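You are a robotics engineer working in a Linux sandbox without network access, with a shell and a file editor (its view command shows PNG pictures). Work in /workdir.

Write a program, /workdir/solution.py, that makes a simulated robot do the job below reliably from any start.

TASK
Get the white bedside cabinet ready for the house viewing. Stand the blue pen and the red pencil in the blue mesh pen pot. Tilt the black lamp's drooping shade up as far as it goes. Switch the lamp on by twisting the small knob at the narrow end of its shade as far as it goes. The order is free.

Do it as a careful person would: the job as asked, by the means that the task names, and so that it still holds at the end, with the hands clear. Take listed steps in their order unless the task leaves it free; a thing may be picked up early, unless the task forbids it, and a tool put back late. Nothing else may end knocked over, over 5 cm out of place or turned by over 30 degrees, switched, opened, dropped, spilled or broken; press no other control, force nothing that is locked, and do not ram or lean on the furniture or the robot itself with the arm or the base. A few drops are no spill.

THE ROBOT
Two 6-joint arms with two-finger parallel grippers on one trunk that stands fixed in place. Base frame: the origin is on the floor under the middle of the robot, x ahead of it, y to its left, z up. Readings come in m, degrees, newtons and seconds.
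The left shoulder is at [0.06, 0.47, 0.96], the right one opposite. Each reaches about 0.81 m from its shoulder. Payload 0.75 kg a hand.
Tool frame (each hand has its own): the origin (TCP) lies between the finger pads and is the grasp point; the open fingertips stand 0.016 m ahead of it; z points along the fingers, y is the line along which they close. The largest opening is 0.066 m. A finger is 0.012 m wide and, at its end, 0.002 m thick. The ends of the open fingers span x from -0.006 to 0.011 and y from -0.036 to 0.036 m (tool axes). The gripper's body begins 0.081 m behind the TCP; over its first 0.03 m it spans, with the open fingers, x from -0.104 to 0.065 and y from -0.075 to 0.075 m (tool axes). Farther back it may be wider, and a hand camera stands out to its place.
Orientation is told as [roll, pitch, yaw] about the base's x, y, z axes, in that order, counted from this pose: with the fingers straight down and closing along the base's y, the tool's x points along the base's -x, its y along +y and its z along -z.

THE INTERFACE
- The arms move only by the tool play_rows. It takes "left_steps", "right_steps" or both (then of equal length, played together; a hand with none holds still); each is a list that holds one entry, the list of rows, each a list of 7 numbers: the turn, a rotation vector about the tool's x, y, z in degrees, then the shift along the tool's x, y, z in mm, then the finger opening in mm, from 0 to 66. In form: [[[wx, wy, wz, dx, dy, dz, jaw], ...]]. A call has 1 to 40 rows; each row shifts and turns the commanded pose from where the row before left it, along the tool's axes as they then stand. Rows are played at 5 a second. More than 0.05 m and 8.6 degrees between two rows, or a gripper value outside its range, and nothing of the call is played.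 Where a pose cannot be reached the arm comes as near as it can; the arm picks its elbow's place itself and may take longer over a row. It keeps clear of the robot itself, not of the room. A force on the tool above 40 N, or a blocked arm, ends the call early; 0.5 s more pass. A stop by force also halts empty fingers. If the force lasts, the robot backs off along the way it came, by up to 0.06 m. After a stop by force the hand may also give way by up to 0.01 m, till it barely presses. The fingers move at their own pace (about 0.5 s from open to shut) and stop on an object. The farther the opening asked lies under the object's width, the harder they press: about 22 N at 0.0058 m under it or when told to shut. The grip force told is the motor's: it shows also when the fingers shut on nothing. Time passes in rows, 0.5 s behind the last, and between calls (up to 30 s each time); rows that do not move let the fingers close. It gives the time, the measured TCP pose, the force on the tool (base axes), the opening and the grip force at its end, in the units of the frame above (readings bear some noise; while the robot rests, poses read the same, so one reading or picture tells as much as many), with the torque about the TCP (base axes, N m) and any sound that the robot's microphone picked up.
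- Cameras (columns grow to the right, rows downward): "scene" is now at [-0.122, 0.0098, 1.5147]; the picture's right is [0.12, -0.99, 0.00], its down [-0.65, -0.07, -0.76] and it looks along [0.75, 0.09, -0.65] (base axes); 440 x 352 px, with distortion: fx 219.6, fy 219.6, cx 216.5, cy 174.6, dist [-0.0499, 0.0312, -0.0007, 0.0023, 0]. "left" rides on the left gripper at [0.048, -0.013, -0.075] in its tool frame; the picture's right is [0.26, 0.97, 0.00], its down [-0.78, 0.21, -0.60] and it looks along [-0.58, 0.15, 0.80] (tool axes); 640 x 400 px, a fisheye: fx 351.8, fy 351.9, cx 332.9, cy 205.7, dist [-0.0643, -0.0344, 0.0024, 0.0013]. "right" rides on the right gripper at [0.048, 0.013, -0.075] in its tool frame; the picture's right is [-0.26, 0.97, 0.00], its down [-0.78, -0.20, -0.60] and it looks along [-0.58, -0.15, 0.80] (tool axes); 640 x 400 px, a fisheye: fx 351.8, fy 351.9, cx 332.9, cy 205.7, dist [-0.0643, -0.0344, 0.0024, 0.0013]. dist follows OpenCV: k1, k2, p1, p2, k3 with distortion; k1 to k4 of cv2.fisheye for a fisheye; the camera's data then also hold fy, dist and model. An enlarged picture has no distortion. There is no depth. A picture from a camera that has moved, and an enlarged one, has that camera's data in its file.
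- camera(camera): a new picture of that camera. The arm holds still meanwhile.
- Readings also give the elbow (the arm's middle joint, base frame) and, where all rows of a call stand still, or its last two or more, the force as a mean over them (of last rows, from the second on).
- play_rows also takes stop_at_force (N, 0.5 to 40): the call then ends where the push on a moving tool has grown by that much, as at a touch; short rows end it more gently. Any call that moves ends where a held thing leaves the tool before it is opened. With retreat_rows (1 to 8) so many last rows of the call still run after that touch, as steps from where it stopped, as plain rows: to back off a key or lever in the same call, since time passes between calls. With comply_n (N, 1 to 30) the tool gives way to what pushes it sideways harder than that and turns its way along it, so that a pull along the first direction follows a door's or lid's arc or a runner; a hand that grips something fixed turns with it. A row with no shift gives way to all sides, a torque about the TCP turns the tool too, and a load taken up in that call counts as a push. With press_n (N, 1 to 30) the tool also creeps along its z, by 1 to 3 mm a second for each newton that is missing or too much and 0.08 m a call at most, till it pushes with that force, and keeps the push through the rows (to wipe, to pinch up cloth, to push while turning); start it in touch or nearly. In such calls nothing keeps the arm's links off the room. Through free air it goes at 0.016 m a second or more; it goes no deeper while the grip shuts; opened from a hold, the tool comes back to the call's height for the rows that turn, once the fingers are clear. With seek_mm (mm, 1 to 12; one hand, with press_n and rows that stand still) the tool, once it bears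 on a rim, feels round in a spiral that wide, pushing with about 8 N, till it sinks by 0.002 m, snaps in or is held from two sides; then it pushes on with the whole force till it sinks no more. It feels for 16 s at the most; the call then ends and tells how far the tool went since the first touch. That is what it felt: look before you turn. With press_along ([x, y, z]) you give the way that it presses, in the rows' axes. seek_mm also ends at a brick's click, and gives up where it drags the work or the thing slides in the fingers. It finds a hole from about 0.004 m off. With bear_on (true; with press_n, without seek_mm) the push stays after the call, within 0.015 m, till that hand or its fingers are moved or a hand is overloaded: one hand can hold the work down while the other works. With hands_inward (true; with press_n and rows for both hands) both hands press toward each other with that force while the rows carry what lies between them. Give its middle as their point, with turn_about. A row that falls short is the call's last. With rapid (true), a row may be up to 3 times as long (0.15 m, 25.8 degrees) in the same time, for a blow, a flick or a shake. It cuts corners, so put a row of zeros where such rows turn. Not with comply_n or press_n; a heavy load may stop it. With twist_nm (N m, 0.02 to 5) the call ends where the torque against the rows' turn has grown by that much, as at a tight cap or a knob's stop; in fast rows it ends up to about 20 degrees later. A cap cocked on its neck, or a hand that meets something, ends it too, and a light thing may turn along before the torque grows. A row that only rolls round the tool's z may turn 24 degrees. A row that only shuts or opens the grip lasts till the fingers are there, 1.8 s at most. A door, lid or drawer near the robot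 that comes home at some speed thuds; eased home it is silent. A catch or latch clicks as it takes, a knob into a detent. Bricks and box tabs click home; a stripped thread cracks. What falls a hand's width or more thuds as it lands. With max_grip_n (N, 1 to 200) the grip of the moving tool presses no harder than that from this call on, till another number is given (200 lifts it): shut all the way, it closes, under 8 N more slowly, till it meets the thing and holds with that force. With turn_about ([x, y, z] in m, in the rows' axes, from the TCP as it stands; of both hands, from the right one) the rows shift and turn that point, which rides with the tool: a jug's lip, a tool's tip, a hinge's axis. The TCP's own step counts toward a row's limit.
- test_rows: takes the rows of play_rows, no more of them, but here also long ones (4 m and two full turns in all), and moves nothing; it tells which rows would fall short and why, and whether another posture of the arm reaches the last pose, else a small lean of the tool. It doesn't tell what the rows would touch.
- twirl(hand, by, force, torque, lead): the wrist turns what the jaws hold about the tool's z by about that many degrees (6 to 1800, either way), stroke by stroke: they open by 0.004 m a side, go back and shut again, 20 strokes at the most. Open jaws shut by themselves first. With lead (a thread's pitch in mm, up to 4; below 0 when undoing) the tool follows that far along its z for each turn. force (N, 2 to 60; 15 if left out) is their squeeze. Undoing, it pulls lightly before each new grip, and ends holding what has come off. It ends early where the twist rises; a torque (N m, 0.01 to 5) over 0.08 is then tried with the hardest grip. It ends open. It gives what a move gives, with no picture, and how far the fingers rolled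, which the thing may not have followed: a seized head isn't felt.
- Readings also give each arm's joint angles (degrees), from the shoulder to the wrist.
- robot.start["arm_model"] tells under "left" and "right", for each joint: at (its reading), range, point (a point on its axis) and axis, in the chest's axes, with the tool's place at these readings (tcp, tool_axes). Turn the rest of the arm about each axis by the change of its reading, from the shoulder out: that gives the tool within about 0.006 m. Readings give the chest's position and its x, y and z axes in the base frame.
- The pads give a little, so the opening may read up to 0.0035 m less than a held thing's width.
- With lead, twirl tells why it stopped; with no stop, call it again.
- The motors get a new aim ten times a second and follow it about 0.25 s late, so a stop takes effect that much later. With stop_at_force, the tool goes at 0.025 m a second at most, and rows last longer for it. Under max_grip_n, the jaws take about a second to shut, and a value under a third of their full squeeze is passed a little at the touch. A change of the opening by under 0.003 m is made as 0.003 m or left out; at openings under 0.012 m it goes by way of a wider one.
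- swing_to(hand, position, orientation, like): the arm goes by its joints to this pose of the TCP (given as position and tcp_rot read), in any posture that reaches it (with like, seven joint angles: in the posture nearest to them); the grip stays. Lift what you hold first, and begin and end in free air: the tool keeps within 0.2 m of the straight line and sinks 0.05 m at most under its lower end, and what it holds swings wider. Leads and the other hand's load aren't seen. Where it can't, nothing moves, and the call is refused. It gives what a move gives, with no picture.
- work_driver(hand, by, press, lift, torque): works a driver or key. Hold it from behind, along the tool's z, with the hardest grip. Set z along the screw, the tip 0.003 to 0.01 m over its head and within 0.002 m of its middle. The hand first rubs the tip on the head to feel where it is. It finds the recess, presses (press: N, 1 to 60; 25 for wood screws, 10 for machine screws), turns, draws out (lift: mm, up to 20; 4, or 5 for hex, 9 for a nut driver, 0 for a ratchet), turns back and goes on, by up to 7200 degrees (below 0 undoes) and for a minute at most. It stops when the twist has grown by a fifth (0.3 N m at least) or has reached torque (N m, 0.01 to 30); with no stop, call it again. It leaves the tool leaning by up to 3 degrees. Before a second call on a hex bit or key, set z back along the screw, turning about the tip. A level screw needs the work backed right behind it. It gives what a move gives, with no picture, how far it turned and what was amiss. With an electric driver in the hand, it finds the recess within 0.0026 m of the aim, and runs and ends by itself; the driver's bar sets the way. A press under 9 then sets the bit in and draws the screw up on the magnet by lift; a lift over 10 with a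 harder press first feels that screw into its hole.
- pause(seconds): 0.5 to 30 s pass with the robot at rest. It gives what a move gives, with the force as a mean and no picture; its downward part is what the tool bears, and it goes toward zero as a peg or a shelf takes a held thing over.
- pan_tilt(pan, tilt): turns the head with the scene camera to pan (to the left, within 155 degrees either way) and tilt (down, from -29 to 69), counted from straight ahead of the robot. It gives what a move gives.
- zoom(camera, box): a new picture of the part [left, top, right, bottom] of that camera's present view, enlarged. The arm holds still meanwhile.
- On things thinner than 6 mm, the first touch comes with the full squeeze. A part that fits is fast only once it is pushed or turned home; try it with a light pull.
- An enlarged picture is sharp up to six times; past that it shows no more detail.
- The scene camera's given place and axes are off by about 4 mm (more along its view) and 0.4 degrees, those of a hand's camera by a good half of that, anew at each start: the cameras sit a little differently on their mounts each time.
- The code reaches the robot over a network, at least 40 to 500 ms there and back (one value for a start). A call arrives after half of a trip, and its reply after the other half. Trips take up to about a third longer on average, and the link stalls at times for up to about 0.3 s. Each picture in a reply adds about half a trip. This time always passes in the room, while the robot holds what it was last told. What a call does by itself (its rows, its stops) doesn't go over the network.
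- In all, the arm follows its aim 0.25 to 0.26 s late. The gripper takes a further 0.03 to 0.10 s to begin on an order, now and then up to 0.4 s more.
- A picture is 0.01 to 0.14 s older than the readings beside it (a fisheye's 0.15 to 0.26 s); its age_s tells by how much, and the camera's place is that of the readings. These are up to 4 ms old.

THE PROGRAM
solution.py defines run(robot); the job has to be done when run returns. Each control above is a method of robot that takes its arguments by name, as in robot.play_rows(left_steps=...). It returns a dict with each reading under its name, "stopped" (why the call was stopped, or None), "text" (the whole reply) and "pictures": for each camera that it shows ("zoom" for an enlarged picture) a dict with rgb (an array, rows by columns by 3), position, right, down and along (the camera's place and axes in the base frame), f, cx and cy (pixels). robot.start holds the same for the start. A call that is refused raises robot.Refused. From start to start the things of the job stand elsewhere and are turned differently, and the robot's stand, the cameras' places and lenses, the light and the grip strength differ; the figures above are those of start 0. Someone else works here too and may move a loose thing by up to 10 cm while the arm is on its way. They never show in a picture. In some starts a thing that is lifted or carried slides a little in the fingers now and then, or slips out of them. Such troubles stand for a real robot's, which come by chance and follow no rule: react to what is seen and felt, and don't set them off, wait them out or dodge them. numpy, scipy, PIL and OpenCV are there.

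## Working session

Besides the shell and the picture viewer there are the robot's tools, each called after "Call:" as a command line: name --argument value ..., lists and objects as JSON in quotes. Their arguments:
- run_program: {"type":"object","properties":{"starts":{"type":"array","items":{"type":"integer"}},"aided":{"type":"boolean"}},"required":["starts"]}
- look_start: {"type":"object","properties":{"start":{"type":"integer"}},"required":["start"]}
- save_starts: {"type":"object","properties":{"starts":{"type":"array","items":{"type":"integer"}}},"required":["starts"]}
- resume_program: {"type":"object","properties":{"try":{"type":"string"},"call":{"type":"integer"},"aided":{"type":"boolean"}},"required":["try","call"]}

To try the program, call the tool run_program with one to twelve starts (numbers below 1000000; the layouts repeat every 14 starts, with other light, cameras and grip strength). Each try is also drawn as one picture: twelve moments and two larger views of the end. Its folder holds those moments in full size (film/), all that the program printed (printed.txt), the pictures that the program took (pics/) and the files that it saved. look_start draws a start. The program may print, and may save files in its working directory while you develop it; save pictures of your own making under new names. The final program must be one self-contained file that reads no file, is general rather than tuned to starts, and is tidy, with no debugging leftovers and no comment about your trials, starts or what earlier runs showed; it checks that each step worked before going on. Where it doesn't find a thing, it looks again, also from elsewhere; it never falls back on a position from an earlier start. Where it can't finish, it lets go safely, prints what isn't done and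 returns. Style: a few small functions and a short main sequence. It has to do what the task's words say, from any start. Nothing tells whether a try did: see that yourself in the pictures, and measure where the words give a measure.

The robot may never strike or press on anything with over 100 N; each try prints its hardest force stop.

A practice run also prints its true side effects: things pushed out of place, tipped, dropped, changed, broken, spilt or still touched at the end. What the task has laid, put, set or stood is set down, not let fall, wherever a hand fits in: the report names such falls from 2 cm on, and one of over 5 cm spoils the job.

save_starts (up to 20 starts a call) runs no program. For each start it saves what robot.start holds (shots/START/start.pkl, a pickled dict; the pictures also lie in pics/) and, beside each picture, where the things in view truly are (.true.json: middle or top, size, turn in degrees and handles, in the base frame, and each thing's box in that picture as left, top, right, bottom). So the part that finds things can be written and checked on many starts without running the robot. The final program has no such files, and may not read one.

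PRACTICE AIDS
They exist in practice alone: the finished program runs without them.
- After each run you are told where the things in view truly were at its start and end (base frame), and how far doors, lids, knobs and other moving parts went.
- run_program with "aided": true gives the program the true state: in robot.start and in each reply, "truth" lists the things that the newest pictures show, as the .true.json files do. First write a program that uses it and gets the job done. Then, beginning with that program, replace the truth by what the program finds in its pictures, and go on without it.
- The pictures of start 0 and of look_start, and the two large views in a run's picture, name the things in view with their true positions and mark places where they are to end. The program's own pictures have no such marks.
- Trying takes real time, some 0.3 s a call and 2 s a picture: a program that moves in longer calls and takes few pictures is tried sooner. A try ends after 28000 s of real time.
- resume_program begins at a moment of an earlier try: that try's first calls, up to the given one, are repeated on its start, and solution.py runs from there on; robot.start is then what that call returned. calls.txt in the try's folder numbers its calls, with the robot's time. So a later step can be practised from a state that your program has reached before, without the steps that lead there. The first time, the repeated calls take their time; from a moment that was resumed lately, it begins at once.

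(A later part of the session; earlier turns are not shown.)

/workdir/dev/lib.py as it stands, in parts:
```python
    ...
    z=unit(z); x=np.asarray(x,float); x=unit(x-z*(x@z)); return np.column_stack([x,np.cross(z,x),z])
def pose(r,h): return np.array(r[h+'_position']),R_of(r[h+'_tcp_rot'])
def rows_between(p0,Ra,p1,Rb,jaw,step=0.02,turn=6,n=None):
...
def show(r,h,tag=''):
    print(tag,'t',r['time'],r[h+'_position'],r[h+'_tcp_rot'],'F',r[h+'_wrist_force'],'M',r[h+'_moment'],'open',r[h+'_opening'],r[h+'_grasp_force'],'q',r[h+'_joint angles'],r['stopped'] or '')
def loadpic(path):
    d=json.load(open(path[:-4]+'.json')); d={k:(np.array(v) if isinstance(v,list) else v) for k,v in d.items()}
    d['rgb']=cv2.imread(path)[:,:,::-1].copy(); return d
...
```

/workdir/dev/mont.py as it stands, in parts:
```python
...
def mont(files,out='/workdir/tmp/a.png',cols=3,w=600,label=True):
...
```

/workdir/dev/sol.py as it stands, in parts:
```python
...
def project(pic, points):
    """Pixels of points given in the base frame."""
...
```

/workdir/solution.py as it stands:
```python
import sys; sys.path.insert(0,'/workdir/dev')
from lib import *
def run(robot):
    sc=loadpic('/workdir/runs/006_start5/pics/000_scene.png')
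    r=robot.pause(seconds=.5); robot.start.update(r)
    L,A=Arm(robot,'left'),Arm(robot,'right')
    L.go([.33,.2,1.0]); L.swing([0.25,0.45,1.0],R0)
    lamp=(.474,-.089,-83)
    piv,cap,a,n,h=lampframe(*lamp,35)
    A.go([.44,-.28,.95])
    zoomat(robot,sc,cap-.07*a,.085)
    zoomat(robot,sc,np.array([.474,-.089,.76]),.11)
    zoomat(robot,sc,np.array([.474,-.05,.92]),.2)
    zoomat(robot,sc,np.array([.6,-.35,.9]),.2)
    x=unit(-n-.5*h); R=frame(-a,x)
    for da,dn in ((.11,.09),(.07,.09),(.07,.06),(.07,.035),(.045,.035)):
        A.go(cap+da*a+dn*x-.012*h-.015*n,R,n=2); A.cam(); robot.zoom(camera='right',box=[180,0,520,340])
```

View /workdir/tmp/a.png

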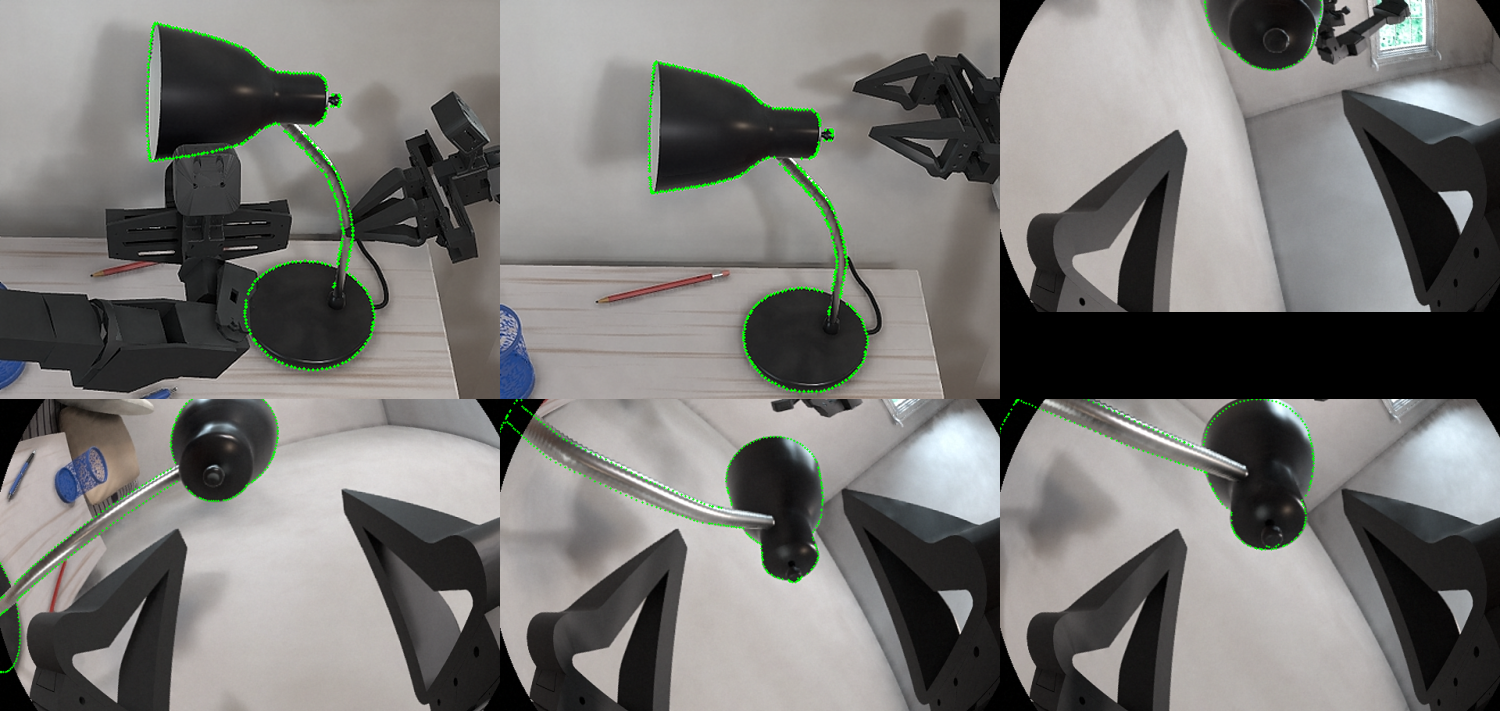

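```bash
cd /workdir/dev; cat > t6.py <<'E'
import json,pickle,numpy as np,cv2
from lib import loadpic; from mont import mont
from sol import project
st=pickle.load(open('../shots/5/start.pkl','rb'))
for h in ('left','right'):
    m=st['arm_model'][h]; print(h,[j['range'] for j in (m['joints'] if isinstance(m,dict) and 'joints' in m else m)] if 1 else '')
ims=[]
for s in range(14):
    T={t['name']:t for t in json.load(open(f'../shots/{s}/pics/000_scene.true.json'))['things']}
    st=pickle.load(open(f'../shots/{s}/start.pkl','rb'))
    print(s,*[(n,T[n]['centre'][:2],T[n]['yaw']) for n in ('pen','pencil','pen pot') if n in T],st['head pan, tilt'],st['left_position'],st['right_position'])
    p=loadpic(f'../shots/{s}/pics/000_scene.png')
    x,y=np.meshgrid(np.arange(.75,.2,-.001),np.arange(.5,-.35,-.001),indexing='ij')
    uv=project(p,np.stack([x,y,0*x+.72],-1)).astype(np.float32)
    ims.append(cv2.remap(p['rgb'][:,:,::-1].copy(),uv[...,0],uv[...,1],cv2.INTER_CUBIC))
mont(ims,cols=4,w=480)
E
python3 t6.py
```

```text
Traceback (most recent call last):
  File "/workdir/dev/t6.py", line 6, in <module>
    m=st['arm_model'][h]; print(h,[j['range'] for j in (m['joints'] if isinstance(m,dict) and 'joints' in m else m)] if 1 else '')
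                                   ~^^^^^^^^^
TypeError: string indices must be integers, not 'str'
```

View /workdir/tmp/a.png

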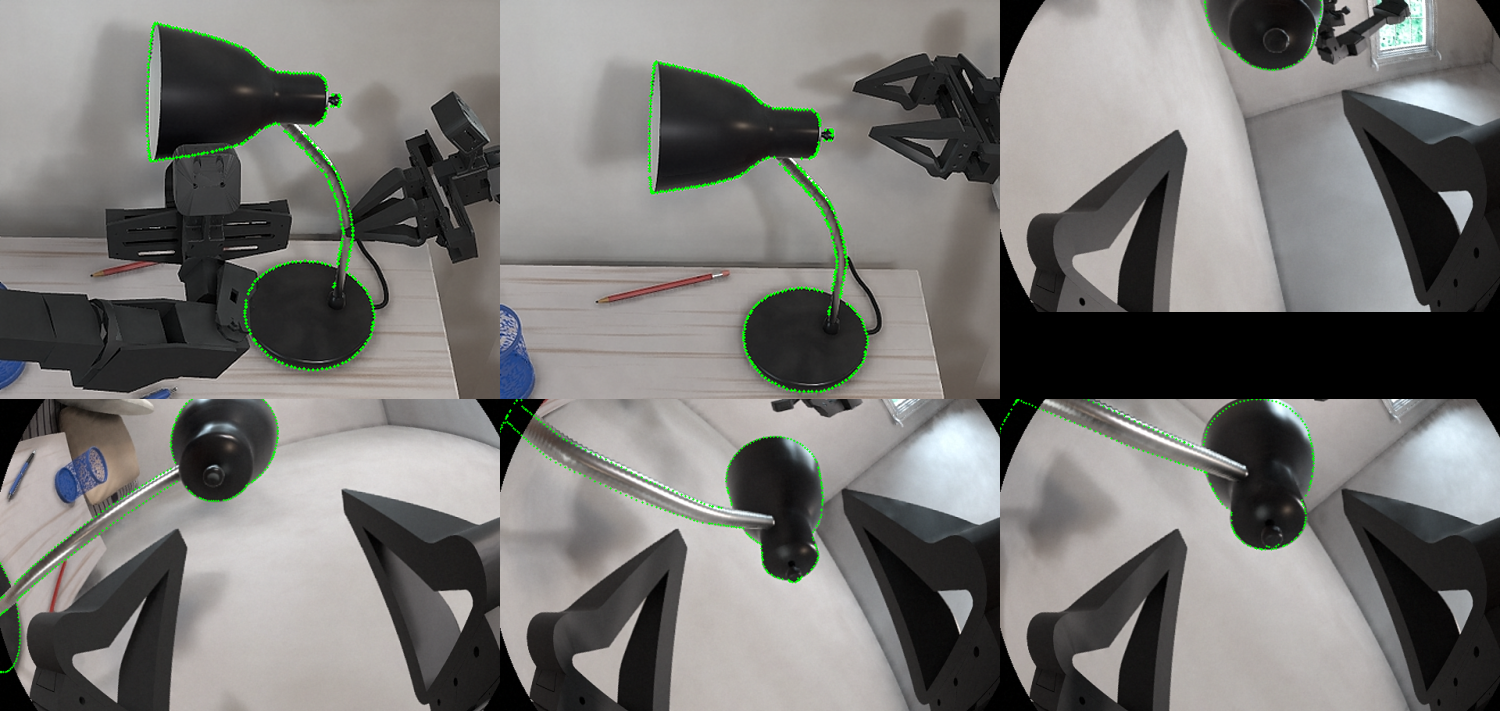

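```bash
cd /workdir/dev; sed -i "s/m=st\['arm_model'\]\[h\]; print.*/print(h,str(st['arm_model'][h])[:900])/" t6.py; python3 t6.py
```

```text
left {'at': [49.63, 6.67, 0.0, 65.01, 0.12, 109.03, 49.54], 'range': [[-175.0, 175.0], [-104.0, 70.0], [0.0, 0.0], [2.0, 178.0], [-175.0, 175.0], [-105.0, 126.0], [-175.0, 175.0]], 'point': [[0.06, 0.47, -0.048], [0.06, 0.47, 0.0], [0.06, 0.47, 0.0], [0.1209, 0.3984, 0.2911], [0.2438, 0.2537, 0.3539], [0.3053, 0.1814, 0.3854], [0.3043, 0.1823, 0.2806]], 'axis': [[0.0, 0.0, -1.0], [0.7619, 0.6477, 0.0], [0.0, 0.0, 0.0], [0.7619, 0.6477, 0.0], [-0.6149, 0.7233, -0.3143], [0.7623, 0.6472, -0.0019], [0.0095, -0.0082, 0.9999]], 'slides': [False, False, False, False, False, False, False], 'tcp': [0.3035, 0.1831, 0.1856], 'tool_axes': [[-1.0, 0.0014, 0.0087], [0.0014, 1.0, 0.0082], [-0.0087, 0.0082, -0.9999]]}
right {'at': [60.22, 19.71, 0.0, 46.16, -0.04, 114.83, 60.11], 'range': [[-175.0, 175.0], [-104.0, 70.0], [0.0, 0.0], [2.0, 178.0], [-175.0, 175.0], [-105.0, 126.0], [-175.0, 175.0]], 'point': [[0.06, -0.47, -0.0481], [0.06, -0.47, 0.0], [0.06, -0.47, 0.0], [0.1381, -0.3335, 0.2623], [0.2288, -0.1751, 0.3441], [0.2741, -0.0959, 0.385], [0.2735, -0.0971, 0.2803]], 'axis': [[0.0, 0.0, 1.0], [-0.8679, 0.4967, 0.0], [0.0, 0.0, 0.0], [-0.8679, 0.4967, 0.0], [0.4533, 0.7921, 0.4089], [-0.8678, 0.497, -0.0007], [-0.0055, -0.011, -0.9999]], 'slides': [False, False, False, False, False, False, False], 'tcp': [0.2731, -0.0981, 0.1853], 'tool_axes': [[-1.0, -0.0007, 0.0047], [-0.0008, 0.9999, -0.011], [-0.0047, -0.011, -0.9999]]}
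0 ('pen', [0.35, 0.306], -23.0) ('pencil', [0.438, 0.101], -16.0) ('pen pot', [0.538, 0.269], 44.0) [6.6, 40.5] [0.2602, 0.129, 1.1461] [0.3001, -0.4707, 1.1587]
1 ('pen', [0.48, 0.162], 139.0) ('pencil', [0.344, 0.049], -92.0) ('pen pot', [0.432, 0.329], -108.0) [14.3, 50.7] [0.3063, 0.1793, 1.1462] [0.2814, -0.0713, 1.1446]
2 ('pen', [0.376, 0.212], 33.0) ('pencil', [0.559, 0.108], 168.0) ('pen pot', [0.566, 0.203], -145.0) [-3.6, 55.9] [0.2684, 0.111, 1.1453] [0.2784, -0.0826, 1.1451]
3 ('pen', [0.314, 0.139], 37.0) ('pencil', [0.535, 0.112], -65.0) ('pen pot', [0.398, 0.305], -179.0) [11.1, 42.7] [0.3089, 0.1742, 1.1461] [0.2763, -0.0904, 1.1445]
4 ('pen', [0.316, 0.212], -139.0) ('pencil', [0.354, 0.067], 19.0) ('pen pot', [0.544, 0.207], -84.0) [-4.7, 52.4] [0.3012, 0.1877, 1.1455] [0.2751, -0.0933, 1.1455]
5 ('pen', [0.34, 0.121], 119.0) ('pencil', [0.557, 0.085], 108.0) ('pen pot', [0.408, 0.267], 179.0) [1.2, 46.9] [0.3034, 0.1831, 1.1457] [0.2733, -0.0982, 1.1454]
6 ('pen', [0.332, 0.113], -26.0) ('pencil', [0.506, 0.122], -3.0) ('pen pot', [0.374, 0.268], 60.0) [13.8, 52.0] [0.2606, 0.1294, 1.1455] [0.2741, -0.0942, 1.1451]
7 ('pen', [0.36, 0.333], 63.0) ('pencil', [0.363, 0.165], -100.0) ('pen pot', [0.489, 0.134], 17.0) [2.5, 56.4] [0.2843, 0.2122, 1.1799] [0.2783, -0.0821, 1.145]
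8 ('pen', [0.403, 0.232], -26.0) ('pencil', [0.582, 0.065], 157.0) ('pen pot', [0.536, 0.256], -15.0) [14.0, 43.5] [0.2678, 0.1132, 1.1451] [0.2828, -0.0672, 1.1458]
9 ('pen', [0.479, 0.152], -19.0) ('pencil', [0.334, 0.059], 75.0) ('pen pot', [0.349, 0.292], 41.0) [15.2, 44.5] [0.3076, 0.1771, 1.1455] [0.2802, -0.0764, 1.1448]
10 ('pen', [0.388, 0.162], 79.0) ('pencil', [0.303, 0.04], 103.0) ('pen pot', [0.495, 0.147], 153.0) [-2.8, 52.6] [0.2713, 0.1036, 1.1451] [0.2784, -0.0828, 1.145]
11 ('pen', [0.309, 0.067], 94.0) ('pencil', [0.467, 0.096], -66.0) ('pen pot', [0.396, 0.275], 31.0) [8.5, 49.9] [0.2611, 0.1264, 1.1463] [0.2683, -0.1107, 1.145]
12 ('pen', [0.389, 0.158], 89.0) ('pencil', [0.335, 0.039], 161.0) ('pen pot', [0.562, 0.271], -159.0) [-1.9, 52.2] [0.2668, 0.1146, 1.1458] [0.2742, -0.0952, 1.1452]
13 ('pen', [0.421, 0.257], -130.0) ('pencil', [0.333, 0.079], 23.0) ('pen pot', [0.547, 0.213], 128.0) [1.3, 53.5] [0.3034, 0.1841, 1.1465] [0.2831, -0.0647, 1.1448]
```

View /workdir/tmp/a.png

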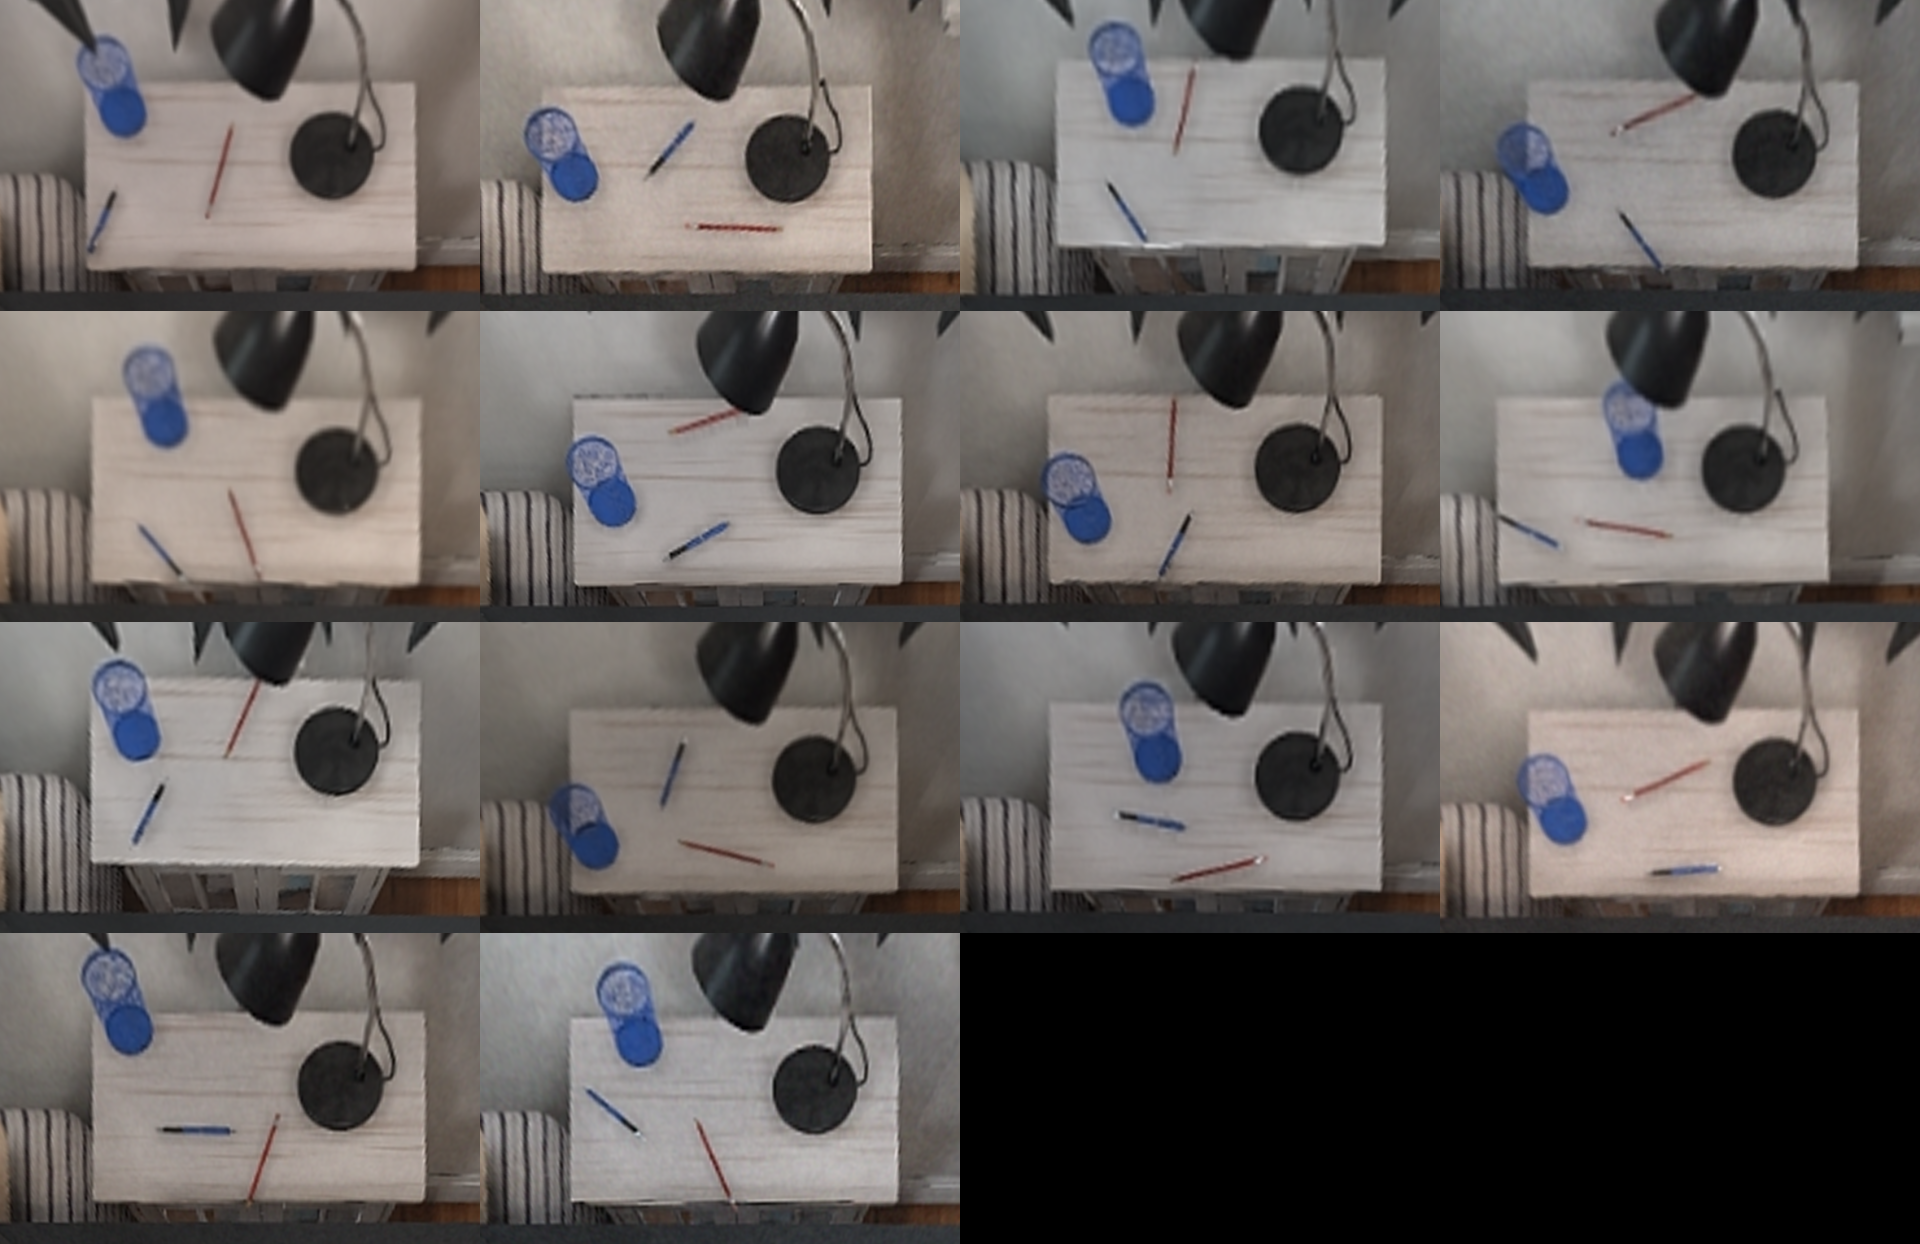

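```bash
cd /workdir/dev; cp sol.py sol_v0.py; cat > sol.py <<'E'
"""Tidy the bedside cabinet: raise the lamp's shade, pot the pen and the pencil, switch the lamp on.

The head camera tells where things are. The arms' readings are off by centimetres, so every
contact is aimed afresh with the camera of the hand that makes it.
"""
import itertools
import warnings
from collections import namedtuple

import cv2
import numpy as np
from scipy.ndimage import map_coordinates
from scipy.spatial import cKDTree
from scipy.spatial.transform import Rotation

warnings.filterwarnings("ignore", "Gimbal lock")

X, Y, Z = np.eye(3)
DOWN = np.diag([-1.0, 1.0, -1.0])       # tool axes with the fingers straight down
TOP, DEPTH = 0.72, 0.325                # height and depth of the cabinet


class Failed(Exception):
    """A step did not work out."""


def require(condition, complaint):
    if not condition:
        raise Failed(complaint)


# ---------------------------------------------------------------- geometry

def unit(v):
    return v / np.linalg.norm(v, axis=-1, keepdims=True)


def turn(axis, degrees):
    return Rotation.from_rotvec(axis * np.radians(degrees)).as_matrix()


def frame(z, x):
    """Axes with the given z, and x as near as can be to the given one."""
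    z = unit(z)
    x = unit(x - z * (x @ z))
    return np.column_stack([x, np.cross(z, x), z])


def lathe(profile):
    """Points and normals of the surface swept round z by a profile of (z, radius) in mm."""
    corners = np.array(profile) / 1000
    edges = np.diff(corners, axis=0)
    slopes = np.arctan2(-edges[:, 1], edges[:, 0])
    rings = []
    for corner, edge, slope, before in zip(corners, edges, slopes, [slopes[0], *slopes]):
        rings += [(*corner, s) for s in np.arange(before, slope, 0.07)]
        count = int(np.linalg.norm(edge) / 0.003) + 1
        rings += [(*(corner + edge * (i + 0.5) / count), slope) for i in range(count)]
    z, r, slope = np.array(rings).T[:, :, None]
    angle = np.radians(np.arange(0, 360, 4))
    radial = np.column_stack([np.cos(angle), np.sin(angle), 0 * angle])
    points = r[..., None] * radial + z[..., None] * Z
    normals = np.cos(slope)[..., None] * radial + np.sin(slope)[..., None] * Z
    return np.stack([points, normals]).reshape(2, -1, 3)


def cylinder(bottom, top, radius):
    return lathe([(bottom, radius - 1), (bottom, radius), (top, radius), (top, radius - 1)])


def placed(skin, origin, axes):
    return np.stack([origin + skin[0] @ axes.T, skin[1] @ axes.T])


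def tube(path, radius):
    """Points and normals of a tube along a path given in mm."""
    path = np.array(path, float)
    return np.hstack([placed(lathe([(0, radius), (np.linalg.norm(b - a), radius)]), a / 1000, frame(b - a, Y))
                      for a, b in zip(path, path[1:])])


# ---------------------------------------------------------------- the things

def brightness(red, green, blue):
    return np.log((red + green + blue) / 3 + 20)


def not_blue(red, green, blue):
    return -2 * np.clip((blue - np.maximum(red, green)) / (blue + 25) - 0.04, 0, 0.3)


def not_red(red, green, blue):
    return -2 * np.clip((red - green - np.abs(green - blue)) / (red + 25) - 0.08, 0, 0.3)


class Thing(namedtuple("Thing", "origin axes tilt", defaults=[np.eye(3), 0])):
    """A thing in a pose. Each kind has a SHAPE, a PLAN (half length and radius of its outline
    from above) and a tone, the mix of colours in which it looks darker than its surroundings."""

    def at(self, *point):
        return self.origin + self.axes @ point

    def skin(self, chosen=slice(None)):
        return placed(self.SHAPE[:, chosen], self.origin, self.axes)

    def chrome(self, chosen):
        return np.zeros(len(chosen), bool)

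    def changed(self, change, centre):
        """The thing shifted (m), turned about centre and tilted (degrees) by these seven numbers."""
        spin = Rotation.from_rotvec(change[3:6], degrees=True).as_matrix()
        return type(self)(centre + spin @ (self.origin - centre) + change[:3], spin @ self.axes, self.tilt + change[6])


class Lamp(Thing):
    """Its x points away from the shade's mouth and its y along the hinge; tilt is the angle of
    the shade's axis from the vertical."""
    PARTS = [lathe([(0, 69), (0, 70), (7.5, 73), (18, 73), (22, 66), (23, 60)]),
             tube([(30, 0, 50), (30, 0, 100), (31, 0, 140), (19, 0, 189), (4, 0, 226), (-17, 0, 257),
                   (-42, 0, 289)], 5.1),
             lathe([(-149, 57), (-149.4, 58), (-118.5, 52.9), (-97.4, 48.7), (-71.1, 41), (-52, 26.5), (-42.2, 22.4),
                    (-4.9, 22.4), (-0.4, 19), (1.3, 2.3), (9, 2.3), (9.6, 5), (15.5, 5), (17, 0)])]
    SHAPE, PLAN, tone = np.hstack(PARTS), (0, 0.073), staticmethod(brightness)
    PART = np.repeat(["base", "stem", "shade"], [part.shape[1] for part in PARTS])
    RAISED = 97.2

    def shade(self):
        """Middle of the shade's narrow end, with z along the knob and x to the underside."""
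        axes = self.axes @ turn(Y, self.tilt)
        return Thing(self.at(-0.0451, 0, 0.2968) + axes @ [-0.0232, 0, 0.0284], axes)

    def skin(self, chosen=slice(None)):
        hinged = self.PART[chosen, None] == "shade"
        return np.where(hinged, placed(self.SHAPE[:, chosen], *self.shade()[:2]), super().skin(chosen))

    def chrome(self, chosen):
        return self.PART[chosen] == "stem"


class Pot(Thing):
    RADIUS, HEIGHT = 0.04, 0.098
    SHAPE, PLAN, tone = cylinder(0, 98, 40), (0, 0.04), staticmethod(not_blue)


class Pen(Thing):
    """The origin is the middle of the blue barrel, and z points to the tip."""
    ENDS = (-0.048, 0.094)
    SHAPE, PLAN, tone = cylinder(-40.5, 40.5, 5.2), (0.036, 0.005), staticmethod(not_blue)


class Pencil(Thing):
    """The origin is the middle of the red paint, and z runs along it."""
    ENDS = (-0.086, 0.086)
    SHAPE, PLAN, tone = cylinder(-68.5, 68.5, 3.8), (0.065, 0.004), staticmethod(not_red)


# ---------------------------------------------------------------- seeing

def project(pic, points):
    """Pixels of points given in the base frame."""
    local = (points - pic["position"]) @ np.column_stack([pic["right"], pic["down"], pic["along"]])
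    across = np.linalg.norm(local[..., :2], axis=-1, keepdims=True) + 1e-9
    angle = np.minimum(np.arctan2(across, local[..., 2:]), 1.3)
    if pic.get("model") == "fisheye":
        radius = angle * np.polyval([*pic["dist"][::-1], 1], angle ** 2)
    else:
        radius = np.tan(angle)
        if "dist" in pic:
            radius *= np.polyval([pic["dist"][1], pic["dist"][0], 1], np.minimum(radius, 1) ** 2)
    return local[..., :2] * radius / across * [pic["f"], pic.get("fy", pic["f"])] + [pic["cx"], pic["cy"]]


def toned(pic, tone):
    return tone(*cv2.split(cv2.GaussianBlur(pic["rgb"].astype(np.float32), (0, 0), 0.8)))


def sample(image, pixels):
    return map_coordinates(image, np.moveaxis(pixels, -1, 0)[::-1], order=1, cval=np.nan)


def outline(pic, skin, spacing):
    """Indices of evenly spread skin points that stand against the background in the picture."""
    sight = unit(skin[0] - pic["position"])
    distance = np.linalg.norm(skin[0] - pic["position"], axis=1)
    facing = np.abs((sight * skin[1]).sum(1))
    edge = np.argsort(facing)[:np.count_nonzero(facing < 0.04)]
    beside = unit(skin[0, edge] + 0.005 * skin[1, edge] - pic["position"])
    free = cKDTree(sight, balanced_tree=False).query(beside)[0] * distance[edge] > 0.003
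    cells = np.round(beside[free] * distance.mean() / spacing)
    return edge[free][np.unique(cells, axis=0, return_index=True)[1]]


def fit(pic, guess, spread, centre):
    """Lay a thing's outline on the picture's edges, first by a narrowing random search round guess,
    then by least squares. Returns the thing and the share of its outline that was found."""
    image, rng, spread = toned(pic, guess.tone), np.random.default_rng(0), np.array(spread, float)

    def linearised(change, width):
        """Pixels inside and outside the outline, how they move with each number, and which are chrome."""
        edge = outline(pic, guess.changed(change * spread, centre).skin(), max(width, 0.002))
        depth = np.minimum(width, np.where(guess.chrome(edge), 0.004, guess.PLAN[1]))[:, None]
        skins = [guess.changed(c * spread, centre).skin(edge) for c in [change, *(change + np.eye(7) / 10)]]
        pixels = project(pic, np.array([[points - depth * out, points + width * out] for points, out in skins]))
        return pixels[0], (pixels[1:] - pixels[0]) * 10, guess.chrome(edge)

    def search():
        change, scatter, count = np.zeros(7), 1.5 * np.eye(7), 5000
        for width in np.geomspace(0.01, 0.0015, 10):
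            pixels, slopes, chrome = linearised(change, width)
            tries = rng.multivariate_normal(change, scatter, count)
            inside, outside = sample(image, pixels + np.tensordot(tries - change, slopes, 1)).swapaxes(0, 1)
            contrast = np.nan_to_num(outside - inside)
            found = np.clip(np.where(chrome, np.abs(contrast), contrast) / 0.5, 0, 1).mean(1)
            best = tries[np.argsort(0.002 * (tries ** 2).sum(1) - found)[:50]]
            change, scatter, count = best.mean(0), 1.7 * np.cov(best.T) + 1e-4 * np.eye(7), 600
        return change

    def polish(change):
        for reach in (5, 5, 4, 3, 2, 1.5, 1.5):
            pixels, slopes, chrome = linearised(change, 0.001)
            middle, across = pixels.mean(0), unit(pixels[1] - pixels[0])
            mm = np.maximum(np.linalg.norm(pixels[1] - pixels[0], axis=1) / 2, 1)
            offsets = np.linspace(-reach, reach, 41)[:, None] * mm
            inside, outside = (sample(image, middle + (offsets[..., None] + side) * across) for side in (-1.5, 1.5))
            step = np.nan_to_num(np.where(chrome, np.abs(outside - inside), outside - inside))
            miss, sharp = offsets[step.argmax(0), np.arange(len(mm))], step.max(0) > 0.2
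            jacobian, move = (slopes.mean(1) * across).sum(2).T, np.zeros(7)
            for _ in range(5):
                misfit = (miss - jacobian @ move) / (mm * reach / 3)
                weighted = jacobian.T * sharp * np.where(chrome, 0.2, 1) / (1 + misfit ** 2)
                move = np.linalg.solve(weighted @ jacobian + np.eye(7), weighted @ miss - change)
            change = change + move
        shown = ~np.isnan(sample(image, middle)) & ~chrome
        return (sharp & shown & (np.abs(miss) < mm)).sum() / max(shown.sum(), 40), change

    share, change = max((polish(search()) for _ in range(3)), key=lambda result: result[0])
    return guess.changed(change * spread, centre), share


class Room:
    """What the head camera has seen, and what the arms have to keep clear of."""
    GRID = np.stack(np.meshgrid(np.arange(0.2, 0.74, 0.002), np.arange(-0.32, 0.46, 0.002), TOP + 0.004,
                                indexing="ij"), -1)[:, :, 0]

    def __init__(self, robot):
        self.robot, self.view = robot, robot.start["pictures"]["scene"]
        self.wall, self.lamp, self.pot, self.arms = 0.6, None, None, []

    def close_up(self, centre, size):
        """Enlarged head-camera picture that shows size metres round a point."""
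        middle = project(self.view, centre)
        half = np.array([1.25, 1]) * size * self.view["f"] / np.linalg.norm(centre - self.view["position"])
        box = np.clip([middle - half, middle + half], 0, self.view["rgb"].shape[1::-1])
        return self.robot.zoom(camera="scene", box=box.round().astype(int).ravel().tolist())["pictures"]["zoom"]

    def overview(self):
        return self.close_up(np.array([0.44, 0.07, TOP]), 0.3)

    def from_above(self, pic, tone):
        return sample(toned(pic, tone), project(pic, self.GRID))

    def spot(self, pic, kind, ignore=False):
        """Place and direction on the cabinet at which the kind's plan stands out most."""
        image = self.from_above(pic, kind.tone)
        image = np.where(np.isnan(image) | ignore, np.nanmedian(image), image)
        (half, radius), found = kind.PLAN, []
        offsets = np.moveaxis(np.mgrid[-50:51, -50:51, :1][..., 0], 0, -1) * 0.002
        for yaw in range(0, 180 if half else 1, 4):
            along = turn(Z, yaw) @ X
            gap = np.linalg.norm(offsets - np.clip(offsets @ along, -half, half)[..., None] * along, axis=2) - radius
            inner, outer = gap < 0, np.abs(gap - 0.009) < 0.005
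            contrast = cv2.filter2D(image, -1, outer / outer.sum() - inner / inner.sum())
            contrast[self.GRID[..., 0] > self.wall - radius] = 0
            found.append((contrast.max(), self.GRID.reshape(-1, 3)[contrast.argmax()], along))
        return max(found, key=lambda place: place[0])

    def find_wall(self, pic):
        """The cabinet's top is lighter than the wall behind it and the gap before it."""
        image = self.from_above(pic, brightness)[:, 70:-70]
        drop = np.clip(np.nan_to_num(image[:-4] - image[4:]), -0.15, 0.15).mean(1)
        depth = round(DEPTH / 0.002)
        self.wall = self.GRID[np.argmax(drop[depth:] - drop[:-depth]) + depth + 2, 0, 0] + 0.02

    def find_lamp(self, pic):
        foot = self.spot(pic, Lamp)[1] - [0.012, 0, 0.004]
        pic = self.close_up(foot + [0, 0.04, 0.17], 0.21)
        guesses = [Lamp(foot, turn(Z, yaw), tilt) for tilt in (35, 65, 95) for yaw in (-90, -60, -120)]
        for guess in [self.lamp] * (self.lamp is not None) + guesses:
            lamp, share = fit(pic, guess, [0.012, 0.012, 0.003, 0.3, 0.3, 15, 15], guess.origin)
            if share > 0.7:
                self.lamp = lamp
                return
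        raise Failed("the lamp was not found")

    def find_pot(self, pic):
        foot = self.spot(pic, Pot)[1] - 0.004 * Z
        pot, share = fit(self.close_up(foot + 0.05 * Z, 0.12), Pot(foot), [0.015, 0.015, 0.002, 0.3, 0.3, 0, 0], foot)
        require(share > 0.4, "the pot was not found")
        self.pot = pot

    def survey(self):
        pic = self.overview()
        self.find_wall(pic)
        self.find_lamp(pic)
        self.find_pot(pic)

    def obstacles(self, mover):
        """Points on the lamp, the pot and the other arm, to look up by nearness."""
        points = [thing.skin()[0, ::7] for thing in (self.lamp, self.pot) if thing is not None]
        for arm in self.arms:
            if arm is not mover:
                centres, radii = arm.balls(arm.position[None], arm.axes[None])
                points += [centres[0] + radii[:, None] * way for way in (X, Y, Z, -X, -Y, -Z)]
        return cKDTree(np.vstack(points))


# ---------------------------------------------------------------- moving

class Arm:
    """Joints are counted as: turn of the shoulder, slope of the upper arm, bend of the elbow and
    three angles of the wrist. The wrist always stays bent the same way, so it never flips."""
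    UPPER, FORE, HAND = 0.306, 0.3, 0.2
    EASY = np.array([(-140, -30, 45, -150, 30, -150), (140, 72, 135, 150, 110, 150)])
    LIMITS = np.array([(-170, -80, 22, -170, 12, -170), (170, 80, 155, 170, 122, 170)])
    BODY = np.array([(0, 55, -95, 24), (0, -55, -95, 24), (0, 0, -100, 32), (46, 0, -95, 26), (-50, 0, -110, 25),
                     (-88, 0, -115, 28), (0, 0, -150, 38)]) / 1000      # balls: centre and radius
    FINGER = np.array([(0, 3, 10, 6), (0, 6, -15, 10), (0, 10, -50, 17)]) / 1000

    def __init__(self, robot, room, hand):
        self.robot, self.room, self.hand, self.side = robot, room, hand, 1 if hand == "left" else -1
        self.shoulder = np.array([0.06, 0.47 * self.side, 0.96])
        self.jaw, self.load = 66, np.empty((0, 4))
        self.read(robot.start)
        room.arms.append(self)

    def read(self, reply):
        self.position, self.opening = np.array(reply[self.hand + "_position"]), reply[self.hand + "_opening"]
        self.axes = Rotation.from_euler("xyz", reply[self.hand + "_tcp_rot"], degrees=True).as_matrix() @ DOWN
        return reply

    def joints(self, positions, axes):
        reach = positions - self.HAND * axes[:, :, 2] - self.shoulder
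        cosine = ((reach ** 2).sum(1) - self.UPPER ** 2 - self.FORE ** 2) / (2 * self.UPPER * self.FORE)
        bend = np.arccos(np.clip(cosine, -1, 1))
        swing = np.arctan2(reach[:, 1], reach[:, 0])
        slope = (np.arctan2(np.hypot(reach[:, 0], reach[:, 1]), reach[:, 2])
                 - np.arctan2(self.FORE * np.sin(bend), self.UPPER + self.FORE * np.cos(bend)))
        forearm = Rotation.from_euler("ZY", np.column_stack([swing, slope + bend]))
        wrist = (forearm.inv() * Rotation.from_matrix(axes)).as_euler("ZYZ")
        return np.degrees(np.column_stack([swing, slope, bend, wrist]))

    def balls(self, positions, axes):
        """Centres and radii of balls that cover hand, load and forearm in each pose."""
        finger = self.FINGER + [0, self.jaw / 2000, 0, 0]
        hand = np.vstack([finger, finger * [1, -1, 1, 1], self.BODY, self.load])
        upper = Rotation.from_euler("ZY", self.joints(positions, axes)[:, :2], degrees=True).apply(self.UPPER * Z)
        forearm = np.linspace(positions - self.HAND * axes[:, :, 2], self.shoulder + upper, 6, axis=1)
        centres = np.concatenate([positions[:, None] + hand[:, :3] @ axes.swapaxes(1, 2), forearm], axis=1)
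        return centres, np.append(hand[:, 3], [0.042] * 6)

    def rate(self, positions, axes, floor=TOP):
        """For each course of poses: how awkward it is, and the least gap that each pose leaves."""
        shape, positions, axes = positions.shape[:2], positions.reshape(-1, 3), axes.reshape(-1, 3, 3)
        centres, radii = self.balls(positions, axes)
        x, y, z = np.moveaxis(centres, -1, 0)
        gaps = np.min([self.room.obstacles(self).query(centres, distance_upper_bound=0.12)[0], z - floor,
                       self.room.wall - x,
                       np.maximum(self.room.wall - 0.05 - x, y + 0.28),                 # window frame
                       np.maximum(x - 0.175, z - 0.833),                                # the robot's own deck
                       np.maximum(np.hypot(x - 0.06, np.abs(y) - 0.47) - 0.07, z - 1)], axis=0) - radii
        joints = self.joints(positions, axes)
        strain = np.abs(joints - np.clip(joints, *self.EASY)) / np.abs(self.LIMITS - self.EASY).min(0)
        cost = ((np.maximum(0.05 - gaps, 0) / 0.025) ** 4).sum(1) + (strain ** 2).sum(1)
        cost = cost.reshape(shape).mean(1)
        joints = joints.reshape(*shape, 6)
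        beyond = (joints != np.clip(joints, *self.LIMITS)).any(2).sum(1)
        return cost + 1000 * beyond, np.where(beyond[:, None], -1, gaps.min(1).reshape(shape))

    def choose(self, options, course, dislike=lambda *option: 0, floor=TOP):
        """The option whose course of poses suits the arm best."""
        options = list(options)
        courses = [course(*option) for option in options]
        cost, gaps = self.rate(*(np.array([[pose[i] for pose in c] for c in courses]) for i in (0, 1)), floor)
        best = np.argmin(cost + [dislike(*option) for option in options])
        require(gaps[best].min() > -1, f"it is out of the {self.hand} arm's reach")
        return options[best]

    def play(self, rows, **how):
        for first in range(0, len(rows), 40):
            steps = [[[float(value) for value in row] for row in rows[first:first + 40]]]
            reply = self.read(self.robot.play_rows(**{self.hand + "_steps": steps}, **how))
            require(not reply["stopped"], reply["stopped"])

    def follow(self, poses, step=0.015):
        """Straight from pose to pose."""
        rows, position, axes = [], self.position, self.axes
        for goal, goal_axes in poses:
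            spin = Rotation.from_matrix(axes.T @ goal_axes).as_rotvec(degrees=True)
            count = int(max(np.linalg.norm(goal - position) / step, np.linalg.norm(spin) / 7)) + 1
            for i in range(count):
                rows.append([*spin / count, *(axes @ turn(spin, i / count)).T @ (goal - position) * 1000 / count, self.jaw])
            position, axes = goal, goal_axes
        self.play(rows)

    def move(self, position, axes, within=0.0015):
        """Straight to a pose, and on again while the soft joints stop short of it."""
        for _ in range(7):
            self.follow([(position, axes)], step=0.01)
            if np.linalg.norm(self.position - position) < within:
                return
        require(np.linalg.norm(self.position - position) < 0.01, f"the {self.hand} hand did not get there")

    def travel(self, position, axes):
        """To a pose through free air, bending the way round whatever is near it."""
        ends = self.joints(np.array([self.position, position]), np.array([self.axes, axes]))
        count = int(max(np.linalg.norm(position - self.position) / 0.02, np.ptp(ends, axis=0).max() / 6)) + 4
        joints, line = np.linspace(*ends, count), np.linspace(self.position, position, count)
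        turns = (Rotation.from_euler("ZY", np.column_stack([joints[:, 0], joints[:, 1] + joints[:, 2]]), degrees=True)
                 * Rotation.from_euler("ZYZ", joints[:, 3:], degrees=True)).as_matrix()
        waves = np.sin(np.outer(np.linspace(0, np.pi, count), [1, 2, 3])) / [1, 2, 3]
        rng, tries = np.random.default_rng(0), np.zeros((1, 3, 3))
        for scatter in (0.1, 0.07, 0.05, 0.03, 0.02, 0.01):
            tries = np.vstack([tries, tries[rng.integers(len(tries), size=100)] + rng.normal(0, scatter, (100, 3, 3))])
            cost, gaps = self.rate(line + waves @ tries, np.tile(turns, (len(tries), 1, 1, 1)))
            best = np.argsort(cost + 30 * (tries ** 2).sum((1, 2)))[:5]
            tries, gaps = tries[best], gaps[best[0]]
        require(gaps.min() > min(gaps[0], gaps[-1], 0.03) - 0.012 > -1, f"the {self.hand} hand has no free way")
        self.follow(zip((line + waves @ tries[0])[1:], turns[1:]), step=0.03)
        self.move(position, axes, within=0.006)

    def grip(self, jaw):
        self.jaw = jaw
        self.play([[0, 0, 0, 0, 0, 0, jaw]])

    def press(self, direction, force, seconds):
        rows = [[0, 0, 0, 0, 0, 0, self.jaw]] * round(5 * seconds)
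        self.play(rows, press_n=force, press_along=(self.axes.T @ direction).tolist())

    def back_off(self, distance):
        self.move(self.position - distance * self.axes[:, 2], self.axes, within=0.01)

    def park(self):
        place = np.array([0.26, 0.42 * self.side, 1.13])
        if np.linalg.norm(self.position - place) > 0.02:
            self.travel(place, DOWN)

    def sight(self, thing, doubt=1.0, least=0.45):
        """The thing as this hand's camera has it, which takes in the errors of the arm's readings."""
        pic = self.robot.camera(camera=self.hand)["pictures"][self.hand]
        seen, share = fit(pic, thing, doubt * np.array([0.012, 0.012, 0.012, 3, 3, 3, 0.5]), self.position)
        require(share > least, f"the {self.hand} hand does not see the {type(thing).__name__.lower()} where it was")
        return seen


# ---------------------------------------------------------------- the lamp

def stem_pose(lamp, back, yaw, pitch):
    axes = lamp.axes @ turn(Z, yaw) @ turn(Y, -pitch) @ frame(-X, -Z)
    return lamp.at(0.03, 0, 0.135) - back * axes[:, 2], axes


def lifting_pose(lamp, tilt, gap, back, yaw, pitch):
    """The fingers under the shade, at a gap from it."""
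    shade = lamp._replace(tilt=tilt).shade()
    axes = lamp.axes @ turn(Y, (tilt - 90) / 2) @ turn(Z, yaw) @ turn(X, -pitch) @ frame(Y, -Z)
    return shade.at(0.059 + gap, 0, -0.12) - back * axes[:, 2], axes


def hold_stem(arm, lamp):
    style = arm.choose(itertools.product((-5, -15, -25, -35), (15, 23, 30)),
                       lambda *style: [stem_pose(lamp, back, *style) for back in (0.09, 0)])
    arm.grip(66)
    arm.travel(*stem_pose(lamp, 0.09, *style))
    seen = arm.sight(lamp)
    arm.move(*stem_pose(seen, 0.035, *style))
    seen = arm.sight(seen, 0.4)
    arm.move(*stem_pose(seen, 0, *style))
    arm.grip(0)
    require(0.006 < arm.opening < 0.016, "the lamp's stem is not in the fingers")


def push_shade_up(arm, lamp):
    tilts = np.linspace(lamp.tilt, Lamp.RAISED, 9)
    style = arm.choose(itertools.product((0, -10, -20, -30), (0, 10, 20)),
                       lambda *style: [lifting_pose(lamp, lamp.tilt, 0.035, back, *style) for back in (0.11, 0)]
                       + [lifting_pose(lamp, Lamp.RAISED, 0, 0, *style)])
    arm.grip(66)
    arm.travel(*lifting_pose(lamp, lamp.tilt, 0.035, 0.11, *style))
    seen = arm.sight(lamp)
    arm.grip(0)
    arm.move(*lifting_pose(seen, lamp.tilt, 0.025, 0.08, *style), within=0.004)
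    arm.move(*lifting_pose(seen, lamp.tilt, 0.025, 0, *style), within=0.004)
    arm.follow([lifting_pose(seen, tilt, 0, 0, *style) for tilt in tilts], step=0.006)
    arm.press(-seen._replace(tilt=Lamp.RAISED).shade().axes[:, 0], 8, 5)
    arm.move(arm.position - 0.025 * Z, arm.axes, within=0.01)
    arm.back_off(0.1)


def raise_shade(room, left, right):
    """The hinge is stiff and the lamp light, so one hand holds the stem while the other pushes."""
    hold_stem(right, room.lamp)
    push_shade_up(left, room.lamp)
    right.grip(66)
    right.back_off(0.09)
    room.find_lamp(room.overview())
    require(room.lamp.tilt > Lamp.RAISED - 1.5, "the shade is not all the way up")


def knob_pose(lamp, back, aside, roll):
    shade = lamp.shade()
    axes = shade.axes @ turn(Z, roll) @ frame(-Z, X)
    return shade.at(0, 0, 0.021 + back) + aside * axes[:, 0], axes


def switch_on(room, arm):
    roll, = arm.choose([(roll,) for roll in range(-60, 1, 10)],
                       lambda roll: [knob_pose(room.lamp, back, aside, roll) for back, aside in ((0.06, 0.07), (0, 0))])
    arm.grip(66)
    arm.travel(*knob_pose(room.lamp, 0.06, 0.07, roll))
    seen = arm.sight(room.lamp)
    arm.move(*knob_pose(seen, 0.03, 0.04, roll))
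    seen = arm.sight(seen, 0.3)
    arm.move(*knob_pose(seen, 0.015, 0, roll))
    seen = arm.sight(seen, 0.2, 0)
    arm.move(*knob_pose(seen, 0, 0, roll))
E
cat > hook.py <<'E'

# ------------------------------------------------ development logging (not part of the final program)
import os, sys, time
np.set_printoptions(precision=4, suppress=True, linewidth=200)
_n=[0]; TRUTH={}
def _overlay(pic,ls):
    im=pic['rgb'][:,:,::-1].copy()
    for l,col in zip(ls,[(0,255,0),(0,200,255)]):
        s=l.skin()
        for u,v in project(pic,s[0,outline(pic,s,.004)]):
            if abs(u)<3000 and abs(v)<3000: cv2.circle(im,(int(u+.5),int(v+.5)),1 if col[1]==255 else 0,col,-1)
    return im
_fit=fit
def fit(pic,guess,spread,centre):
    t,s=_fit(pic,guess,spread,centre); _n[0]+=1
    print('  FIT %02d %s share %.2f'%(_n[0],type(t).__name__,s),'at',t.origin,'moved mm',((t.origin-guess.origin)*1000).round(1),'rot',Rotation.from_matrix(t.axes@guess.axes.T).as_rotvec(degrees=True).round(1),
          *(['tilt %.1f'%(t.tilt-62.2),'cap moved',((t.shade().origin-guess.shade().origin)*1000).round(1)] if isinstance(t,Lamp) else ['z',t.axes[:,2].round(3)]))
    cv2.imwrite('fit%02d.png'%_n[0],_overlay(pic,[t,guess])); return t,s
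_read=Arm.read
def _rd(self,r):
    _read(self,r); h=self.hand; f=sys._getframe(1); names=[]
    while f and len(names)<5 and f.f_code.co_name!='run':
        if f.f_code.co_name not in('play','follow'): names.append(f.f_code.co_name+':%d'%f.f_lineno)
        f=f.f_back
    print('%5.1f'%r['time'],h[0],'<'.join(names[:2]),self.position,'F',r[h+'_wrist_force'],'o',r[h+'_opening'],'q',[round(q) for i,q in enumerate(r[h+'_joint angles']) if i!=2],(r.get('stopped') or '')[:150])
    _truth(r); return r
def _truth(r):
    for t in r.get('truth',[]):
        v=(t['centre'],t.get('now'),t.get('yaw'),t.get('tilt'))
        if TRUTH.get(t['name'])!=v: print('     T',t['name'],*v)
        TRUTH[t['name']]=v
Arm.read=_rd
_cu=Room.close_up
def _close(self,c,s):
    class P:
        def zoom(_,**k):
            r=rb.zoom(**k); _truth(r); return r
    rb=self.robot; self.robot=P()
    try: return _cu(self,c,s)
    finally: self.robot=rb
Room.close_up=_close
_choose=Arm.choose
def _ch(self,options,course,*a,**k):
    o=_choose(self,options,course,*a,**k); c=course(*o); P=np.array([p[0] for p in c]);A=np.array([p[1] for p in c])
    cost,g=self.rate(P[None],A[None],k.get('floor',TOP)); print('  CHOOSE',o,'cost %.1f'%cost[0],'gaps',g[0].round(3),'joints',self.joints(P,A).round().astype(int).tolist()); return o
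Arm.choose=_ch
_req=require
def require(c,why):
    if not c: print('  FAILED:',why)
    _req(c,why)
E
cat > build.sh <<'E'
#!/bin/bash
cat /workdir/dev/sol.py /workdir/dev/hook.py $1 > /workdir/solution.py
E
chmod +x build.sh
cat > e1.py <<'E'
def run(robot):
    room=Room(robot); left,right=Arm(robot,room,'left'),Arm(robot,room,'right')
    left.park(); right.park(); room.survey(); print('wall',room.wall)
    raise_shade(room,left,right)
    left.park()
    switch_on(room,right)
    room.close_up(room.lamp.shade().origin,.07)
    right.grip(0)
    room.close_up(room.lamp.shade().origin,.07)
    room.overview()
    r=right.read(robot.twirl(hand='right',by=-140,force=12)); print(r['text'])
    room.close_up(room.lamp.shade().origin,.07)
    right.grip(40); right.back_off(.06); right.park()
    room.survey()
E
./build.sh e1.py; cat > t7.py <<'E'
exec(open('sol.py').read())
import pickle,json,time
np.set_printoptions(precision=3,suppress=True)
class RB: pass
for s in range(14):
    rb=RB(); rb.start=pickle.load(open(f'../shots/{s}/start.pkl','rb')); T={t['name']:t for t in json.load(open(f'../shots/{s}/pics/000_scene.true.json'))['things']}
    room=Room(rb); pic=room.view; t=time.time(); room.find_wall(pic)
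    print(s,round(room.wall,3),*[(round(r[0],2),(r[1][:2]-T[n]['centre'][:2])) for k,n in ((Lamp,'desk lamp'),(Pot,'pen pot'),(Pen,'pen'),(Pencil,'pencil')) for r in [room.spot(pic,k)]],round(time.time()-t,1))
E
python3 t7.py
```

```text
Traceback (most recent call last):
  File "/workdir/dev/t7.py", line 8, in <module>
    print(s,round(room.wall,3),*[(round(r[0],2),(r[1][:2]-T[n]['centre'][:2])) for k,n in ((Lamp,'desk lamp'),(Pot,'pen pot'),(Pen,'pen'),(Pencil,'pencil')) for r in [room.spot(pic,k)]],round(time.time()-t,1))
                                                          ~^^^
KeyError: 'desk lamp'
```

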